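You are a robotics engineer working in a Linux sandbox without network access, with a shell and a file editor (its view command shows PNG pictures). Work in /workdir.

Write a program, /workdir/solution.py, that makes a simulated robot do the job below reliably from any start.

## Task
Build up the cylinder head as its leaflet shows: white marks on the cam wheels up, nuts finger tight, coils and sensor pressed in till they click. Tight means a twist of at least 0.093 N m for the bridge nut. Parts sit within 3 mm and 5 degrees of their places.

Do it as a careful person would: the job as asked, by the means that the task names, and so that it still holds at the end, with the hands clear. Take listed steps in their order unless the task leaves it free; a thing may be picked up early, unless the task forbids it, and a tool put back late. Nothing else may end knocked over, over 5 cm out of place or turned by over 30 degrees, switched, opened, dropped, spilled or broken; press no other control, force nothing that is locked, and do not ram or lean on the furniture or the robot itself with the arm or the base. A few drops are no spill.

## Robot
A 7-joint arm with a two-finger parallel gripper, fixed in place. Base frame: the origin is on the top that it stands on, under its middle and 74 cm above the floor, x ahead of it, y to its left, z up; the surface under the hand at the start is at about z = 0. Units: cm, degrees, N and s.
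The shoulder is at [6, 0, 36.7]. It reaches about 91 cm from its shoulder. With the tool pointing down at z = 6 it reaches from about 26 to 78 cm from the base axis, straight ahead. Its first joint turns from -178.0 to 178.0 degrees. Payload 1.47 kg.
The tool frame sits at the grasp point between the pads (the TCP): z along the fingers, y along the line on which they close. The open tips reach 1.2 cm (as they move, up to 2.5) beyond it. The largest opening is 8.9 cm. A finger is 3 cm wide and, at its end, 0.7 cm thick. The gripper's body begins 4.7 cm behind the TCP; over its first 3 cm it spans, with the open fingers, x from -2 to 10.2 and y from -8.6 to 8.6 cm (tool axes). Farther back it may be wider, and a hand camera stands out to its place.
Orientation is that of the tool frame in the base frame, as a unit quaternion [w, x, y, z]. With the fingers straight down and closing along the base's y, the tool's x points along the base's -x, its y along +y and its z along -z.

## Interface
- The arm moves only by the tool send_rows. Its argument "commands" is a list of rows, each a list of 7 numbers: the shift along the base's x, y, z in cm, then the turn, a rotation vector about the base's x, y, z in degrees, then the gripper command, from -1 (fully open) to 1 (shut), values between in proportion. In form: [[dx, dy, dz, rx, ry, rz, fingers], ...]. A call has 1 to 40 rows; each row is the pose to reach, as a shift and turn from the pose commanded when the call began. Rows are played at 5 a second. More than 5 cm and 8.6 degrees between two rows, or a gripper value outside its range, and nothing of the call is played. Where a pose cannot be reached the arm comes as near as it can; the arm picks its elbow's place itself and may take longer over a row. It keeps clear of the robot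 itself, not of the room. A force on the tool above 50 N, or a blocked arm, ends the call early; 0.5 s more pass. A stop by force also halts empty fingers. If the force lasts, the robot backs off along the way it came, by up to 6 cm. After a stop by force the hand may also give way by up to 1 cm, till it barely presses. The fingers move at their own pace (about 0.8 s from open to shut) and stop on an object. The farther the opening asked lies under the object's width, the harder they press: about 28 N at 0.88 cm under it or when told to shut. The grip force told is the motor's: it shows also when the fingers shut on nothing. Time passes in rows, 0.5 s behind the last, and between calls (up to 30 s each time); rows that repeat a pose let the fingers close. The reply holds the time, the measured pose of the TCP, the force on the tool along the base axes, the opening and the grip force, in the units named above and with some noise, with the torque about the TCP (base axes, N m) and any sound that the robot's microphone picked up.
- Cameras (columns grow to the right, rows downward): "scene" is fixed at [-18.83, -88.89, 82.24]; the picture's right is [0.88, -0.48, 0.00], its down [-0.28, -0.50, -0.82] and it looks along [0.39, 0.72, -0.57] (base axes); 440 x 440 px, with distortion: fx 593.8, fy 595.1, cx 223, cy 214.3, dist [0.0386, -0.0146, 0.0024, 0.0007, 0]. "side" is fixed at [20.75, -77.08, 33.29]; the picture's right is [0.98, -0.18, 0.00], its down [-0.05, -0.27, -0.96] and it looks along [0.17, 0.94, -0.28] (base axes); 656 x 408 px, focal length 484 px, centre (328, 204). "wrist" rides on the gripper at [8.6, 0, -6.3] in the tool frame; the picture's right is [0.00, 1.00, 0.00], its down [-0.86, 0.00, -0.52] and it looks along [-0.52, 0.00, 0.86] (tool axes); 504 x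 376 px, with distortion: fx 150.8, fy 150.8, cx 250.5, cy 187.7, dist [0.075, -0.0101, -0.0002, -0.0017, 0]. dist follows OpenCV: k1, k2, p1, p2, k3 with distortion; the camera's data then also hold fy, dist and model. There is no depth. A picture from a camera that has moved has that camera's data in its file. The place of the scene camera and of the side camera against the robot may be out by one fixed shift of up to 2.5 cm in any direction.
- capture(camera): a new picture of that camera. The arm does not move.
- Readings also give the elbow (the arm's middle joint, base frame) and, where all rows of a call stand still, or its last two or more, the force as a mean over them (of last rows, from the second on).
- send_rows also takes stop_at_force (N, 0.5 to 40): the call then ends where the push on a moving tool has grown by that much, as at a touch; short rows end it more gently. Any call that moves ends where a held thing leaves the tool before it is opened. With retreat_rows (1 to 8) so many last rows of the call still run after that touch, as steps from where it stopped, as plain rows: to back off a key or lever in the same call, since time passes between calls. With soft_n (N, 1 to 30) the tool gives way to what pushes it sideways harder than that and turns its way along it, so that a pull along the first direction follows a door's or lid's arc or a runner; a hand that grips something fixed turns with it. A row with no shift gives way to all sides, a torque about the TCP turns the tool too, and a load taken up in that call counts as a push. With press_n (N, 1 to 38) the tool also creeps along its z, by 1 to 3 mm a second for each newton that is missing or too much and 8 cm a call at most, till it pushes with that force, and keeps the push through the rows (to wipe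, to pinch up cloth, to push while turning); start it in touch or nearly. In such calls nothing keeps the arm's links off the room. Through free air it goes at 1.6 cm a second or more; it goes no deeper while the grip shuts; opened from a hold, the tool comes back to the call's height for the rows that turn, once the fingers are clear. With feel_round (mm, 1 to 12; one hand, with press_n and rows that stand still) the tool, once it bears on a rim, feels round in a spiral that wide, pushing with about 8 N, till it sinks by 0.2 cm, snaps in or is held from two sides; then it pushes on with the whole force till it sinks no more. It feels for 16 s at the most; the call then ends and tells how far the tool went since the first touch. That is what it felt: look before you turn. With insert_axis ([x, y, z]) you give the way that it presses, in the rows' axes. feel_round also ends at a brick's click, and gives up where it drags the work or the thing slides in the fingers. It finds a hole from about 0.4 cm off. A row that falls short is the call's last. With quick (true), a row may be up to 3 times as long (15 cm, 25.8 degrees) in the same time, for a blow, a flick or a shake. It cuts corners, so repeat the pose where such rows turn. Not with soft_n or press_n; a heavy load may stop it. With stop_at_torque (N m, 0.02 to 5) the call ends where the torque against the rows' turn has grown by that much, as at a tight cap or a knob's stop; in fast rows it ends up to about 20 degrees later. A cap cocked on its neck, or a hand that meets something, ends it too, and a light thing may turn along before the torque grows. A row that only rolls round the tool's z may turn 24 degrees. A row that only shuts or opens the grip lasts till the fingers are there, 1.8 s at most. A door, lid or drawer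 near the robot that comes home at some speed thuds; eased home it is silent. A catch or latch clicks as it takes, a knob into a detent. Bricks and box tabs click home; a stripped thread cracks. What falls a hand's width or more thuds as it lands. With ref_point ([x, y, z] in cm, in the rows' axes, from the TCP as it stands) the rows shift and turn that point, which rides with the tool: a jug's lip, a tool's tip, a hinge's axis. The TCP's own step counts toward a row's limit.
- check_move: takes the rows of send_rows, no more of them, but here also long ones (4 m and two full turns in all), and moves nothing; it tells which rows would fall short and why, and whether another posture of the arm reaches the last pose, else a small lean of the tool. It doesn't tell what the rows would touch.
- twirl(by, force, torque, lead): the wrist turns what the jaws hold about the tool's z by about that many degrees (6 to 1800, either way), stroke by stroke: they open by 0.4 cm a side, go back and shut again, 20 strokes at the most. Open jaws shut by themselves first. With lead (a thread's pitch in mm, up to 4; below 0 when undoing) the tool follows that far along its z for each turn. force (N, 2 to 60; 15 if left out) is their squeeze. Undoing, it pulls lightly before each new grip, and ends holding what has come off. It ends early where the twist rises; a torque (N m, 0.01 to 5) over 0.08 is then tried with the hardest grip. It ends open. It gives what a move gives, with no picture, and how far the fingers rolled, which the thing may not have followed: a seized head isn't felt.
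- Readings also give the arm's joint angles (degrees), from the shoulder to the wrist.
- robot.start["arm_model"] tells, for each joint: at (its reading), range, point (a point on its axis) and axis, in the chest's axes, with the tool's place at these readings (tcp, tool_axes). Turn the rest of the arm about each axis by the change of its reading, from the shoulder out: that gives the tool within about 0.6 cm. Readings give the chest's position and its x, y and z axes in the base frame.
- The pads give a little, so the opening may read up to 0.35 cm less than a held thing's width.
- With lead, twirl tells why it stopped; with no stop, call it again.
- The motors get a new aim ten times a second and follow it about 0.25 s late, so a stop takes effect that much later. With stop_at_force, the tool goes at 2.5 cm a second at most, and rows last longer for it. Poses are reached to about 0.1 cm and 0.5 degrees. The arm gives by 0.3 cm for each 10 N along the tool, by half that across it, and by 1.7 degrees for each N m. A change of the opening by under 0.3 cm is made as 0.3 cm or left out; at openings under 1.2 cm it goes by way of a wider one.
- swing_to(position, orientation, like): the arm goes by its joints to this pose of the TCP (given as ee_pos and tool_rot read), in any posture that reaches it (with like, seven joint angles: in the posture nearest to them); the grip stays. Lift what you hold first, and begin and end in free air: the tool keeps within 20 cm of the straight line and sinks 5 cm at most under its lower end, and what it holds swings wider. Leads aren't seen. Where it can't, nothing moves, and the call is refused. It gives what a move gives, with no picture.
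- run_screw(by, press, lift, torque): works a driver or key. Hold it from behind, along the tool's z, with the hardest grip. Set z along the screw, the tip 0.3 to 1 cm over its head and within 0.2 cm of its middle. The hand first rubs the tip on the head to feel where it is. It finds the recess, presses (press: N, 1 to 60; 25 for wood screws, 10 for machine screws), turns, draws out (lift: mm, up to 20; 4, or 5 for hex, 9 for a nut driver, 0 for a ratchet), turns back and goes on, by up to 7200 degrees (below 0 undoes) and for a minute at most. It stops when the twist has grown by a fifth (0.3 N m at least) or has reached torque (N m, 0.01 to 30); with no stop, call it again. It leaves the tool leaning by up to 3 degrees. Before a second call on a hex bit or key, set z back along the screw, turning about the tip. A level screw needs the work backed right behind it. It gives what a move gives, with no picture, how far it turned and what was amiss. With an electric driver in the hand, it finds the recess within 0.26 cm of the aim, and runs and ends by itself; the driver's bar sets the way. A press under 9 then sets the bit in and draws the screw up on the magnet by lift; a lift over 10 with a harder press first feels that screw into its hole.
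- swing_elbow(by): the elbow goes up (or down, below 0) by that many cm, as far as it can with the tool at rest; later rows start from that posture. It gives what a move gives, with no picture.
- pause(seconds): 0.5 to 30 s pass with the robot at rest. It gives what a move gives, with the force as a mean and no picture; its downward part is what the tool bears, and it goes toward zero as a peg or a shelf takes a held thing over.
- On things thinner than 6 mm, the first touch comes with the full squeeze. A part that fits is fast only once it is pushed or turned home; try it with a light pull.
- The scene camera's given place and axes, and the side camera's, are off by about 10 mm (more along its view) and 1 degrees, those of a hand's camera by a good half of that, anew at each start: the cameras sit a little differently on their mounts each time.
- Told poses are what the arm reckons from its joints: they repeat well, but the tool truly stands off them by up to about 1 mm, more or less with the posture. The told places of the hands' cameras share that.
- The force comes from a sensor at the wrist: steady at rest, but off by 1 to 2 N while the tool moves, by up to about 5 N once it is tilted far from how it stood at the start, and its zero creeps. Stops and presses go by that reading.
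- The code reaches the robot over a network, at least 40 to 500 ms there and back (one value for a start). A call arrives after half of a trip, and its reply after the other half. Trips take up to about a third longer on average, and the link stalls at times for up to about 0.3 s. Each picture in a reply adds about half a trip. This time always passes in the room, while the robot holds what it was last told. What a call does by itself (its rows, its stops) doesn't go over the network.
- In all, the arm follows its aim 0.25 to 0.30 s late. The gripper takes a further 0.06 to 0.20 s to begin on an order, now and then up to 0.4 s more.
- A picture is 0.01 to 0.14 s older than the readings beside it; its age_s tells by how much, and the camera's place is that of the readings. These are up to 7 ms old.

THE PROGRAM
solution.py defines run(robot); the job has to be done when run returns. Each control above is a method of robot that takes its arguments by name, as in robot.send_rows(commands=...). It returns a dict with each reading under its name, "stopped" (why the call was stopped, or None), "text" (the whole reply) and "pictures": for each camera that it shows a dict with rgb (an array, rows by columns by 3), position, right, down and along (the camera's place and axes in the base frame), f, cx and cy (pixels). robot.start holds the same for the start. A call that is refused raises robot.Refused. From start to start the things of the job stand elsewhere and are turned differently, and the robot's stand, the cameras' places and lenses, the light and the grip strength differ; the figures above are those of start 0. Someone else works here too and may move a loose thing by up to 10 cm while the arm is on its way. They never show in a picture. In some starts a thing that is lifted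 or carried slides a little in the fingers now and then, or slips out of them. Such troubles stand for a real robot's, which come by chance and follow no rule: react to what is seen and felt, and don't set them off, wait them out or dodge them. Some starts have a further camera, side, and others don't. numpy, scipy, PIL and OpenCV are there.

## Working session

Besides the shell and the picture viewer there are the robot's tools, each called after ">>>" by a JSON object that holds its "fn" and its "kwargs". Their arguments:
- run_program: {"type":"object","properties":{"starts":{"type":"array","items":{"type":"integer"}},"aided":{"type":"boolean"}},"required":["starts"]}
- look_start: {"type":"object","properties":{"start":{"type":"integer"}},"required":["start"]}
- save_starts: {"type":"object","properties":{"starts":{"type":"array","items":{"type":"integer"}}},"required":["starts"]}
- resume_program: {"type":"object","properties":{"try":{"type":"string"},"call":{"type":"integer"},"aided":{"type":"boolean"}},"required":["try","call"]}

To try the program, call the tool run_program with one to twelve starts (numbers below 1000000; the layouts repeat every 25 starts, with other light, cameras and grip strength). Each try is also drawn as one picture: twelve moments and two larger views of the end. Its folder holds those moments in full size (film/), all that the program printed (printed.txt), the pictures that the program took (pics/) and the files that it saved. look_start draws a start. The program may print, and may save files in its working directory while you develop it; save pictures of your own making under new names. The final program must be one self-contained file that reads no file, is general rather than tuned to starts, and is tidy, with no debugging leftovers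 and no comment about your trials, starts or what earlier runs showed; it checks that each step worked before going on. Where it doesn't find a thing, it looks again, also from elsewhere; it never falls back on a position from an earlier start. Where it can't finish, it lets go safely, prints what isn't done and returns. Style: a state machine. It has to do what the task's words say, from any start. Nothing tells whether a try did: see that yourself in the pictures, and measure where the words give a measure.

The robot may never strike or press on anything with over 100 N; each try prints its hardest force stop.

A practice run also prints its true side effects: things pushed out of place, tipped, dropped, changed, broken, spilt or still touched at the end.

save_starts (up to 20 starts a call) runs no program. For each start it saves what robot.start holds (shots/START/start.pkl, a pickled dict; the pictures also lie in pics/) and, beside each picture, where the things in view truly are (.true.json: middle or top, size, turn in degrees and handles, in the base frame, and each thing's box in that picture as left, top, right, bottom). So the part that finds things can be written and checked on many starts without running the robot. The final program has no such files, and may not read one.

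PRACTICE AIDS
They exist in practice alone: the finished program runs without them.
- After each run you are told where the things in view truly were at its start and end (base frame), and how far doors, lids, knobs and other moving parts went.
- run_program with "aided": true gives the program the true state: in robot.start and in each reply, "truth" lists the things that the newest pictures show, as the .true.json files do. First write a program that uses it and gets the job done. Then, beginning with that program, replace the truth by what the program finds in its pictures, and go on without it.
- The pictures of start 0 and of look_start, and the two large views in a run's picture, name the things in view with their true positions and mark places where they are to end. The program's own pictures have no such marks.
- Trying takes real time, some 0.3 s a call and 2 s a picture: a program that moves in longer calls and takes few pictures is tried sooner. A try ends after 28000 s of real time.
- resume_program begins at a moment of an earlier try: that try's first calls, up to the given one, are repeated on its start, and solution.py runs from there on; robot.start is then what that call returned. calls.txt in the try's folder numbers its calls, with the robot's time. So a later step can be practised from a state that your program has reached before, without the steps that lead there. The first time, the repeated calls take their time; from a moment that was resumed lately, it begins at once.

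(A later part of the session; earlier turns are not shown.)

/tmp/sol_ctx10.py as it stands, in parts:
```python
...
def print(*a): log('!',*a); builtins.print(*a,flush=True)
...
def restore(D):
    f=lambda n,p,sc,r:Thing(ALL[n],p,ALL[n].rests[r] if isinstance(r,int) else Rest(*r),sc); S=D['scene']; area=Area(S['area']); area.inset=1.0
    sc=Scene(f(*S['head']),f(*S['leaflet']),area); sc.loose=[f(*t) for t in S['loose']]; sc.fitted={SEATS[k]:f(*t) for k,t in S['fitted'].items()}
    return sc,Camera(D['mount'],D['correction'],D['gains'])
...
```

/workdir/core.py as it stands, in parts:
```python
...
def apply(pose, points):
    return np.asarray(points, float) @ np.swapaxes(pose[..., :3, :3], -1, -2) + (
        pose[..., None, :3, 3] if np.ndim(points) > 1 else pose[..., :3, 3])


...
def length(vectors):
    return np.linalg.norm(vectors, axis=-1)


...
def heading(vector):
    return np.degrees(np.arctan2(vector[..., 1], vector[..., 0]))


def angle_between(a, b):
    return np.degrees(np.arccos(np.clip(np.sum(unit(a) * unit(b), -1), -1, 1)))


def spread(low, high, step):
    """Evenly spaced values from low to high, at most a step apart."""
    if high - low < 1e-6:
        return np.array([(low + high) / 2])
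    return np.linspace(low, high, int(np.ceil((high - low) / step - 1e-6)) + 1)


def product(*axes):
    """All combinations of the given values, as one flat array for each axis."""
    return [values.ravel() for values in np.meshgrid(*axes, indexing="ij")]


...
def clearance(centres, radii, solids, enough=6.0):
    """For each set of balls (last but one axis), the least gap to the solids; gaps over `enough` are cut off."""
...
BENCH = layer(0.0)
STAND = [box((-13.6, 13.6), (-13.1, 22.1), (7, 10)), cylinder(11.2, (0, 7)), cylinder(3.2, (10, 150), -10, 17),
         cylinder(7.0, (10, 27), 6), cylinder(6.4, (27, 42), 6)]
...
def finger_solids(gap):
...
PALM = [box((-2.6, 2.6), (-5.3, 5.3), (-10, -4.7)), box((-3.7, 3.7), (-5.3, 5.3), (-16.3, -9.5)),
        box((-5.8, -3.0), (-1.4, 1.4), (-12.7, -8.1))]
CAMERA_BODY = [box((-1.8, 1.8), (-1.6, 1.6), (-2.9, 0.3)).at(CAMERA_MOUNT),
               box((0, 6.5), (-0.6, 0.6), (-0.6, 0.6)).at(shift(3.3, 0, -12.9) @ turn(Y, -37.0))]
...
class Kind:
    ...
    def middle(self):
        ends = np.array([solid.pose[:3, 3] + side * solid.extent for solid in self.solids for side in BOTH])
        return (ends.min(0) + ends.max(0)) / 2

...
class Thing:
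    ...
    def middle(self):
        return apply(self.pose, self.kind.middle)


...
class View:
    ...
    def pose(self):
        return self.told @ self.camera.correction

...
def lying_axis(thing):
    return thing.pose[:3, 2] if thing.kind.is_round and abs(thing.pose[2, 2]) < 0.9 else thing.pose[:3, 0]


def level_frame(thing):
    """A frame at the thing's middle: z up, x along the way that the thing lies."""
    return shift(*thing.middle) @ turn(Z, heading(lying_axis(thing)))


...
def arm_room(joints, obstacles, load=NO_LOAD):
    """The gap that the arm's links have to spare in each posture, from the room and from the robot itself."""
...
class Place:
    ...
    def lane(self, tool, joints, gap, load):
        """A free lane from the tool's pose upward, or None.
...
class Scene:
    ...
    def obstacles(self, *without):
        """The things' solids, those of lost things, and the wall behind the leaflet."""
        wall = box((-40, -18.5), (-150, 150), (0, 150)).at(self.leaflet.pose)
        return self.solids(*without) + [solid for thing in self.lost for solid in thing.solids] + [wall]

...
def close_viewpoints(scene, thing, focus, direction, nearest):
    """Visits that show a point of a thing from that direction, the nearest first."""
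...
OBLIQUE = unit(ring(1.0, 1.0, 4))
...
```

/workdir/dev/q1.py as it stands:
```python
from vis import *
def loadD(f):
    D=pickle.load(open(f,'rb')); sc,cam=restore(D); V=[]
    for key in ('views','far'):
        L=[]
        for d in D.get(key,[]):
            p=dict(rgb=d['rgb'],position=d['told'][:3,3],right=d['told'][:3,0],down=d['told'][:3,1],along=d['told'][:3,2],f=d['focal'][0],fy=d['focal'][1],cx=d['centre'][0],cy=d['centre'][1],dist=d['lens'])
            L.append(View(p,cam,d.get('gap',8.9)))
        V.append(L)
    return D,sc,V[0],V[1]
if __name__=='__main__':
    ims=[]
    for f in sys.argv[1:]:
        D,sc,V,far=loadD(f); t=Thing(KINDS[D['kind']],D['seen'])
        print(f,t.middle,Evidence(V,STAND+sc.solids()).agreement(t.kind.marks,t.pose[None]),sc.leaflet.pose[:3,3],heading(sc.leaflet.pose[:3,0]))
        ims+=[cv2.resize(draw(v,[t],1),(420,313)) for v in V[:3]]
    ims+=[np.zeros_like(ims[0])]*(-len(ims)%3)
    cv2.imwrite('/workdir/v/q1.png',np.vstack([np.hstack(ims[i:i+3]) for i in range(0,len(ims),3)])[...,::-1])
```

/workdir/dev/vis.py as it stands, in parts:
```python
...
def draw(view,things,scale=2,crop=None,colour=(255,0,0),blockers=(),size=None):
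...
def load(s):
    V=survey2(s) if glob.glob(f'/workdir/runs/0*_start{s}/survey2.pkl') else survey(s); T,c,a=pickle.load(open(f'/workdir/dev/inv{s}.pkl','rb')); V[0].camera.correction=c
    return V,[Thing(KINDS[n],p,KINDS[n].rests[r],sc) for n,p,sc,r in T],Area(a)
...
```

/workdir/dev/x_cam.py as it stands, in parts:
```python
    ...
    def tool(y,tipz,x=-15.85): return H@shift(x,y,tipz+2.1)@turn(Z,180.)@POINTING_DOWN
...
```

```bash
cd /workdir; tail -22 runs/033_start84/log.txt | cut -c1-190; grep -n -E 'stopped' runs/033_start85/log.txt | grep -v 'torque grew' | cut -c1-250; grep -B3 -A6 'push' runs/033_start85/log.txt | cut -c1-200 | tail -40; grep -h -E '  push|heard.*(snap|click)' runs/033_start*/log.txt | cut -c1-170
```

```text
  head 0.56 [0.03 0.11 -0.16] T[0.01 -0.02 0.05]t0
  check 1 0.59 [0.02 0.02 0.04] 0.00 
  head 0.47 [0.03 0.12 0.08] T[0.01 -0.02 0.05]t0
  check 2 0.63 [0.02 -0.07 -0.13] 0.00 
READ_MARKS #2874 t4171 cpu122 m198
  mark in -2.37 0.84 tilt2
  mark ex -0.87 0.85 tilt2
TURN_CAM #2882 t4181 cpu122 m198
  mark in -2.66 0.75 tilt3
  wheel 6.27 [2.40 -1.30 0.70] 0.00
READ_MARKS #2901 t4202 cpu122 m198
  mark in -1.64 0.86 tilt1
  mark ex -0.90 0.87 tilt2
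TURN_CAM #2910 t4214 cpu122 m198
  mark in -1.11 0.78 tilt1
  wheel 6.27 [0.10 -0.40 0.20] 0.00
READ_MARKS #2929 t4235 cpu122 m198
  mark in -1.47 0.85 tilt1
  mark ex -0.96 0.88 tilt2
CHOOSE #2938 t4247 cpu122 m198
FINISH #2938 t4247 cpu122 m198
! The cylinder head is built up.
228:  felt round -0.09 [-0.14 -0.08] [-0.70 -1.20 1.70] stopped in row 6: it sank and bears again, or is held from two sides; the commanded pose is now the measured one
374:    stopped send_rows 1212 stopped in row 5: the force on the tool passed its limit at 50 N (the readings are from after the stop); the commanded pose is now the measured one [59.6 17.52 15.58] 1.28
519:  down [-0.02 -0.07 -0.03] stopped in row 13: the force on the tool changed by as much as was asked; the commanded pose now lies on the row's line, as far along as the tool got
PRESS #1660 t2872 cpu69 m232
  top -0.46 [-0.10 -1.60 2.30]
    ['heard: snap'] send_rows 1676
  push [0.01 -0.01 -0.13] [-2.00 -2.70 25.7] True (array([ 0.05,  0.  , -0.03]), array([-2. , -2.7, 25.7]))
CHECK #1678 t2913 cpu69 m232
  head 0.59 [-0.03 0.05 -0.13] T[-0.01 0.05 0.05]t0
  check 1 0.70 [-0.04 -0.01 0.16] 0.00 
READ_MARKS #1680 t2914 cpu69 m232
  mark in -0.37 0.96 tilt0
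  mark ex -0.48 0.96 tilt1
--
PRESS #1779 t3074 cpu74 m232
  top -0.45 [0.00 -2.60 2.40]
    ['heard: snap'] send_rows 1796
  push [0.00 -0.07 -0.15] [-2.30 -3.70 28.6] True (array([ 0.02,  0.09, -0.05]), array([-2.3, -3.7, 28.6]))
CHECK #1798 t3118 cpu75 m232
  head 0.60 [0.06 0.01 -0.13] T[-0.01 0.05 0.05]t0
  check 1 0.71 [0.04 0.04 0.17] 0.00 
READ_MARKS #1800 t3119 cpu75 m232
  mark in -0.43 0.96 tilt0
  mark ex -0.99 0.97 tilt1
--
PRESS #1860 t3224 cpu85 m232
  top -0.82 [0.10 -2.60 2.40]
    ['heard: snap'] send_rows 1874
  push [0.01 0.00 -0.14] [-7.90 -1.30 29.1] True (array([ 0.08,  0.05, -0.01]), array([-7.9, -1.3, 29.1]))
CHECK #1876 t3260 cpu85 m232
  head 0.64 [-0.01 0.23 -0.10] T[-0.01 0.05 0.05]t0
  check 1 0.69 [0.03 0.01 -0.08] 0.00 
READ_MARKS #1878 t3261 cpu85 m232
  mark in -0.59 0.95 tilt0
  mark ex -1.29 0.96 tilt2
    ['heard: snap'] send_rows 1707
  push [-0.04 0.00 -0.17] [-1.90 -1.20 23.9] True (array([ 0.09,  0.08, -0.07]), array([-1.9, -1.2, 23.9]))
    ['heard: snap'] send_rows 1857
  push [-0.06 0.01 -0.10] [-3.30 0.80 22.3] True (array([ 0.07,  0.01, -0.02]), array([-3.3,  0.8, 22.3]))
    ['heard: snap'] send_rows 1954
  push [0.04 -0.01 -0.10] [-5.00 1.50 20.4] True (array([ 0.05, -0.02, -0.03]), array([-5. ,  1.5, 20.4]))
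    ['heard: snap'] send_rows 1646
  push [0.01 0.01 -0.12] [-1.70 0.80 20.5] True (array([ 0.06,  0.08, -0.02]), array([-1.7,  0.8, 20.5]))
    ['heard: snap'] send_rows 1741
  push [-0.01 -0.04 -0.12] [-1.80 -0.20 27.1] True (array([ 0.09,  0.06, -0.02]), array([-1.8, -0.2, 27.1]))
    ['heard: snap'] send_rows 1816
  push [-0.02 0.02 -0.16] [-3.10 1.40 27.9] True (array([ 0.14,  0.04, -0.07]), array([-3.1,  1.4, 27.9]))
    ['heard: snap'] send_rows 1598
  push [-0.04 -0.07 -0.13] [-1.80 -3.20 22.9] True (array([ 0.11,  0.12, -0.01]), array([-1.8, -3.2, 22.9]))
    ['heard: snap'] send_rows 1688
  push [0.02 -0.01 -0.12] [-1.90 -5.30 22.3] True (array([-0.01, -0.01, -0.03]), array([-1.9, -5.3, 22.3]))
    ['heard: snap'] send_rows 1797
  push [0.01 -0.01 -0.12] [-2.10 -0.50 15.20] True (array([ 0.11, -0.01, -0.01]), array([-2.1, -0.5, 15.2]))
    ['heard: snap'] send_rows 2116
  push [-0.01 0.00 -0.14] [-0.10 -0.20 26.2] True (array([ 0.06,  0.03, -0.05]), array([-0.1, -0.2, 26.2]))
    ['heard: snap'] send_rows 2204
  push [-0.03 0.03 -0.14] [-1.50 2.00 25.5] True (array([ 0.04, -0.02, -0.03]), array([-1.5,  2. , 25.5]))
    ['heard: snap'] send_rows 2289
  push [0.04 0.03 -0.12] [-0.70 2.30 18.10] True (array([ 0.12, -0.01, -0.07]), array([-0.7,  2.3, 18.1]))
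    ['heard: snap'] send_rows 2372
  push [0.02 -0.03 -0.13] [-1.10 -3.10 21.1] True (array([ 0.06,  0.07, -0.05]), array([-1.1, -3.1, 21.1]))
    ['heard: snap'] send_rows 2463
  push [-0.02 -0.05 -0.13] [-0.80 -6.40 28.4] True (array([ 0.09,  0.05, -0.02]), array([-0.8, -6.4, 28.4]))
    ['heard: snap'] send_rows 2538
  push [-0.02 0.00 -0.18] [0.50 -2.20 30.1] True (array([ 0.16,  0.07, -0.08]), array([ 0.5, -2.2, 30.1]))
    ['heard: snap'] send_rows 1709
  push [0.01 0.03 -0.13] [-3.20 -0.40 23.0] True (array([ 0.01,  0.08, -0.05]), array([-3.2, -0.4, 23. ]))
    ['heard: snap'] send_rows 1860
  push [-0.04 -0.03 -0.14] [-2.90 -0.60 24.0] True (array([ 0.09,  0.04, -0.03]), array([-2.9, -0.6, 24. ]))
    ['heard: snap'] send_rows 1961
  push [-0.02 0.01 -0.15] [-1.20 0.60 23.3] True (array([ 0.12, -0.02, -0.07]), array([-1.2,  0.6, 23.3]))
    ['heard: snap'] send_rows 2249
  push [-0.04 -0.03 -0.10] [-2.40 -0.70 19.50] True (array([ 0.03,  0.13, -0.01]), array([-2.4, -0.7, 19.5]))
    ['heard: snap'] send_rows 2377
  push [-0.02 -0.02 -0.14] [-0.50 -2.70 17.40] True (array([ 0.05,  0.02, -0.05]), array([-0.5, -2.7, 17.4]))
    ['heard: snap'] send_rows 2852
  push [0.02 -0.01 -0.15] [-1.70 -3.20 29.7] True (array([ 0.06,  0.05, -0.06]), array([-1.7, -3.2, 29.7]))
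    ['heard: snap'] send_rows 1676
  push [0.01 -0.01 -0.13] [-2.00 -2.70 25.7] True (array([ 0.05,  0.  , -0.03]), array([-2. , -2.7, 25.7]))
    ['heard: snap'] send_rows 1796
  push [0.00 -0.07 -0.15] [-2.30 -3.70 28.6] True (array([ 0.02,  0.09, -0.05]), array([-2.3, -3.7, 28.6]))
    ['heard: snap'] send_rows 1874
  push [0.01 0.00 -0.14] [-7.90 -1.30 29.1] True (array([ 0.08,  0.05, -0.01]), array([-7.9, -1.3, 29.1]))
```

```bash
cd /workdir; cat src/65_viewpoints.py; sed -n 60,122p src/50_fit.py; sed -n 372,384p runs/033_start85/log.txt | cut -c1-180; ls runs/033_start84/pics | grep -E '^(119[0-9]|12[01][0-9]|122[0-4])_.*png' | tr '\n' ' '; sed -n 1193,1224p runs/033_start84/calls.txt | tr '\n' ';'
```

```text
# ---------------------------------------------------------------------------------------------------------
# Choosing where to look from
# ---------------------------------------------------------------------------------------------------------

def viewpoints(places, yaws, obstacles):
    """Postures that have room, with the tool pointing down over the places and turned by each of the yaws."""
    tools = moved(turn(Z, np.asarray(yaws, float)) @ POINTING_DOWN, places[:, None]).reshape(-1, 4, 4)
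    tools = tools[hand_room(tools, FULL_GAP, obstacles) > SWING_MARGIN]
    if not len(tools):
        return np.zeros((0, 7))
    joints, costs = best_postures(tools, obstacles, tries=2)
    return joints[(costs < 1.5) & (arm_room(joints, obstacles) > 1.0)]


def sight(camera, points, blockers):
    """How well a camera at that pose would show the points: 1 from 30 cm straight above, 0 if not at all."""
    local, rays = apply(inverse(camera), points), points - camera[:3, 3]
    framed = (np.abs(local[:, 0]) < 1.3 * local[:, 2]) & (local[:, 1] > -local[:, 2]) & (local[:, 1] < 0.2 * local[:, 2])
    quality = framed * np.minimum(30 / length(rays), 1.3) ** 2 * np.sqrt(np.clip(-unit(rays)[:, 2], 0, 1))
    quality[framed] *= ~hidden(camera[:3, 3], points[framed], blockers)
    return quality


def covering_postures(choices, points, blockers, views, most):
    """Picks the postures from which the points show best, as far as the views so far leave something to see."""
    sights = np.array([sight(tool_pose(joints) @ CAMERA_MOUNT, points, blockers) for joints in choices])
    unseen = np.exp(-sum((sight(view.pose, points, blockers) for view in views), np.zeros(len(points))))
    chosen = []
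    while len(chosen) < min(most, len(choices)):
        gains = (1 - np.exp(-sights)) @ unseen ** 2
        gains[chosen] = 0
        if gains.max() <= 0:
            break
        chosen.append(int(np.argmax(gains)))
        unseen = unseen * np.exp(-sights[chosen[-1]])
    return choices[chosen]


def close_viewpoints(scene, thing, focus, direction, nearest):
    """Visits that show a point of a thing from that direction, the nearest first."""
    place, turns = Place(thing.kind, thing.pose, scene.obstacles()), tool_turns()
    seen = -direction @ (turns @ CAMERA_MOUNT)[:, :3, :3]
    turns = turns[(np.abs(seen[:, 0]) < 0.8 * seen[:, 2]) & (seen[:, 1] > -0.75 * seen[:, 2]) & (seen[:, 1] < 0.3 * seen[:, 2])]
    for distance in nearest + np.array([0.0, 2, 5, 9]):
        eye = focus + distance * direction
        if len(turns) and not hidden(eye, focus[None] + 0.3 * direction, scene.obstacles(thing) + STAND)[0]:
            tools = moved(turns, eye - (turns @ CAMERA_MOUNT)[:, :3, 3])
            yield from place.visits(tools, FULL_GAP, hand_room(tools, FULL_GAP, place.obstacles + [BENCH]) - 1.0, 3)


def tour(start, stops):
    """The postures in an order that keeps the swings short."""
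    left, order = list(stops), [start]
    while left:
        order.append(left.pop(int(np.argmin(joint_distance(np.array(left), order[-1])))))
    return order[1:]

def nearest_edges(contrast, span):
    """For each profile, the offset in pixels of the clear edge nearest its middle, and how clear that is (0 to 1)."""
    before, middle, after = contrast[:, :-2], contrast[:, 1:-1], contrast[:, 2:]
    offsets = np.arange(1, contrast.shape[1] - 1) * EDGE_STEP - span
    offsets = offsets + EDGE_STEP * 0.5 * (after - before) / np.maximum(2 * middle - before - after, 1e-6)
    strength = np.where((middle >= before) & (middle > after), middle ** 2 / (middle ** 2 + CLEAR_EDGE ** 2), 0)
    chosen = np.arange(len(contrast)), np.argmax(strength / (1 + (offsets / 1.2) ** 2), 1)
    return np.clip(offsets[chosen], -span, span), strength[chosen]


def fit_edges(thing, views, reach, frame=None, blockers=(), camera_reach=np.zeros(6)):
    """Moves the thing, and the camera's correction, until the thing's edges lie on those in the views.

    `reach` tells how far the thing may be off along and about the axes of `frame` (by default the base axes at
    its middle). Returns the share of its edges that are then found, or None if too little of it is in sight.
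    """
    frame = shift(*thing.middle) if frame is None else frame
    reach, camera = np.r_[reach, camera_reach].astype(float), views[0].camera
    free, done = reach > 0, np.zeros(12)
    for turn_number, span in enumerate((10, 2.5, 2.5, 2.5, 2.5)):
        if turn_number < 2:
            seen = [(view, edges_in_sight(view, thing, blockers)) for view in views]
            if sum(len(points) for _, (points, _) in seen) < 12:
                return None
        profiles = [edge_profiles(view, thing.pose, *edges, frame, span) for view, edges in seen if len(edges[0])]
        contrast, motion = (np.concatenate(both) for both in zip(*profiles))
        motion, step = (motion * reach)[:, free], np.zeros(12)
        offsets, strength = nearest_edges(contrast, span)
        if span == 10 and free.any():
            thinned = slice(None, None, len(contrast) // 600 + 1)
            step[free] = best_nudge(contrast[thinned], motion[thinned], span)
        elif free.any():
            for _ in range(4):
                weights = strength / (1 + ((offsets - motion @ step[free]) / 0.5) ** 2) / 0.6 ** 2
                step[free] = np.linalg.solve(motion.T * weights @ motion + np.eye(free.sum()),
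                                             motion.T * weights @ offsets - done[free])
        done += step
        thing.pose = frame @ nudge((step * reach)[:6]) @ inverse(frame) @ thing.pose
        camera.correction = camera.correction @ nudge((step * reach)[6:])
    return float(np.mean(strength * (np.abs(offsets - motion @ step[free]) < 0.9)))


def pad_frame(tool):
    """A frame between the pads: y along the line on which they close, z as nearly straight down as they let a part slide."""
    return tool @ shift(z=1.5) @ turn(Y, np.degrees(np.arctan2(-tool[2, 0], -tool[2, 2])))


def pose_as_gripped(thing, view, blockers):
    """A part's pose once the fingers have shut on it, which may have pushed it aside."""
    sway = 0.0 if thing.kind.size < 2.5 else 1.5
    fit_edges(thing, [view], [0.08, 0.25, 0, sway, 0, sway], pad_frame(view.tool), blockers)
    return thing.pose


def pose_in_fingers(thing, view):
    """A held part's pose. It counts as having slid only where that explains the view clearly better."""
    kind, frame, slid = thing.kind, pad_frame(view.tool), Thing(thing.kind, thing.pose)
    steady = fit_edges(Thing(kind, thing.pose), [view], [0.05, 0.05, 0, 0, 0, 0], frame) or 0.0
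    edges = fit_edges(slid, [view], [0.2, 0.08, 0.9, 1.0, min(1.5 * kind.size, 10), 0.5], frame) or 0.0
    if kind in CAMS:
        edges = fit_edges(slid, [view], [0.2, 0.3, 0.3, 8, 2, 1], slid.pose) or 0.0
    return slid.pose if edges > max(1.3 * steady + 0.05, 0.35) else thing.pose
  hand now 1205 0.77 1.31 T[-9.48 9.23 -1.81]t0
  head 0.68 [-0.06 0.03 0.04] T[-0.01 0.05 0.05]t0
    stopped send_rows 1212 stopped in row 5: the force on the tool passed its limit at 50 N (the readings are from after the stop); the commanded pose is now the measured one [59.6
  lowered True 0.09 [3.10 -1.20 0.40] 1.28
START_NUT #1212 t2020 cpu60 m232
  thread True -0.05 -0.05 [3.90 1.10 1.10] 1.47
TIGHTEN #1217 t2028 cpu60 m232
  room -90.00 50.00 [24.8 30.9 -7.40 104.7 5.40 45.4 109.7]
  stroke 110.00 50.00 0.01 [2.30 1.30 1.80] 1.31 0 15.43 [13.50 154.2]
  stroke 230.00 50.00 0.01 [5.00 2.70 1.70] 1.28 0 15.35 [14.70 153.6]
  stroke 350.00 50.00 -0.01 [1.90 1.60 1.90] 1.28 0 15.29 [15.20 153.5]
  stroke 470.00 50.00 -0.01 [2.30 1.40 1.80] 1.28 0 15.32 [15.80 152.9]
  stroke 590.00 50.00 0.01 [2.20 1.50 1.90] 1.28 0 15.22 [16.60 152.4]
1192_wrist.png 1197_wrist.png 1202_wrist.png 1206_wrist.png 1218_wrist.png 1193 1614.2 s swing_to;1194 1614.2 s check_move;1195 1615.2 s send_rows;1196 1619.0 s send_rows;1197 1620.0 s pause;1198 1620.1 s capture;1199 1621.5 s send_rows;1200 1622.5 s send_rows;1201 1624.7 s swing_to;1202 1624.7 s check_move;1203 1627.5 s send_rows;1204 1631.5 s send_rows;1205 1632.5 s pause;1206 1632.6 s capture;1207 1634.2 s send_rows;1208 1635.4 s send_rows;1209 1639.3 s swing_to;1210 1639.4 s check_move;1211 1641.3 s send_rows;1212 1645.1 s send_rows;1213 1646.2 s pause;1214 1646.2 s capture;1215 1647.6 s send_rows;1216 1649.1 s send_rows;1217 1651.0 s swing_to;1218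 1651.0 s check_move;1219 1653.0 s send_rows;1220 1656.7 s send_rows;1221 1658.1 s send_rows;1222 1659.5 s send_rows;1223 1659.5 s check_move;1224 1660.4 s send_rows;
```

```bash
cd /workdir/dev; export OMP_NUM_THREADS=1; cat > q7.py <<'E'
from q1 import *
def surface(solids,step=.3):
    out=[]
    for s in solids:
        P=np.stack(product(*[spread(-h,h,step) for h in s.half]),-1); out.append(apply(s.pose,P[(np.abs(P)>s.half-1e-6).any(-1)]))
    return out
def exact(tool,gap,named):
    R=[]
    for i,P in enumerate(surface(finger_solids(gap)+PALM+CAMERA_BODY)):
        for name,S in named:
            R.append((round(float(clearance(apply(tool,P),0.,S)),2),i,name))
    return sorted(R)[:3]
if __name__=='__main__':
    D=pickle.load(open('../runs/033_start84/state1192.pkl','rb')); sc,cam=restore(D); t=sc.loose[-1]; print(t.kind.name,t.middle,heading(lying_axis(t)))
    named=[(x.kind.name,x.solids) for x in (*sc.fitted.values(),sc.head,sc.leaflet,*sc.loose)]+[('stand',STAND),('bench',[BENCH])]
    for d in OBLIQUE@level_frame(t)[:3,:3].T:
        v=next(close_viewpoints(sc,t,t.middle,d,8+t.kind.size),None)
        if v: 
            print(d,v.tool[:3,3],round(angle_between(v.tool[:3,2],-Z)),[length(a[:3,3]-b[:3,3]).round(1) for a,b in zip([v.tool]+v.lane.stops,v.lane.stops)],exact(v.tool,8.9,named),arm_room(v.joints[None],sc.obstacles()+[BENCH]),v.joints)
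    print([(x.kind.name,x.middle.round(0)) for x in sc.loose])
E
python3 q7.py; grep -E 'coil' ../runs/033_start84/log.txt | head -20 | cut -c1-150
```

```text
coil [36.83 13.6   1.27] -142.96717723748415
[-0.56 -0.43  0.71] [36.78  5.07  5.44] 0 [np.float64(8.0), np.float64(5.3)] [(2.15, 4, 'coil board'), (2.43, 0, 'coil'), (2.72, 11, 'cylinder head')] [5.] [  -1.78   15.77    6.58  158.99  -18.52    5.63 -142.  ]
[ 0.43 -0.56  0.71] [32.9   5.25  8.76] 20 [np.float64(8.0), np.float64(2.9)] [(1.88, 4, 'cylinder head'), (2.33, 7, 'bridge'), (2.59, 7, 'cylinder head')] [5.] [  3.57  10.37   5.41 151.27   3.42  38.22   6.  ]
[0.56 0.43 0.71] [45.18  9.67  8.76] 20 [np.float64(8.0), np.float64(2.9)] [(1.63, 0, 'leaflet'), (1.81, 1, 'leaflet'), (2.51, 2, 'leaflet')] [5.] [ 24.21  21.32  -3.78 134.95 -31.13  35.11 -42.  ]
[('tappet tray', array([25., -8.,  1.])), ('coil board', array([43., -8.,  2.])), ('camshaft rack', array([38., 56.,  2.])), ('sensor', array([19., 13.,  1.])), ('coil', array([ 54., -17.,   1.])), ('nut', array([ 48., -25.,   1.])), ('nut', array([  8., -21.,   1.])), ('nut', array([53., -5.,  1.])), ('nut', array([ 25., -24.,   1.])), ('coil', array([37., 14.,  1.]))]
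! pick: the coil seems to have been moved
  gone coil [42.4 8.25 1.34]
  plan 16 coil [54.1 -16.77 1.34]  2.87 w 3.00 lean 27 60
  plan 17 coil [36.8 13.60 1.27] STAGE t87 h0.0 4.58 w 2.00 lean 2 3
  plan 17 coil [6.88 44.1 1.34]  3.08 w 3.00 lean 27 60
```

```bash
cd /workdir/dev; export OMP_NUM_THREADS=1; cat > q8.py <<'E'
from q1 import *
D,sc,V,_=loadD('../runs/033_start84/views1192.pkl'); print(sc.leaflet.pose[:3,3],heading(sc.leaflet.pose[:3,0]))
for n in ('1197','1202','1206'):
    pass
ims=[cv2.resize(draw(v,[sc.leaflet,sc.loose[-1]],1),(504,376)) for v in V[:4]]
cv2.imwrite('/workdir/v/q1.png',np.vstack([np.hstack(ims[i:i+2]) for i in range(0,len(ims),2)])[...,::-1])
E
python3 q8.py; ls ../runs/033_start84/film; python3 - <<'E'
import json,glob
names=set()
for f in glob.glob('/workdir/shots/9/pics/*.true.json'):
    for t in json.load(open(f))['things']: names.add(t['name'])
print(names)
E
```

```text
[48.09 25.59 -0.  ] -179.82012412116848
00_0s.png
01_83s.png
02_212s.png
03_405s.png
04_759s.png
05_1039s.png
06_1432s.png
07_1957s.png
08_2679s.png
09_3127s.png
10_3650s.png
11_4248s.png
{'cylinder head', 'bridge nut', 'inlet camshaft', 'exhaust camshaft', 'bucket tappet', 'bearing bridge'}
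```

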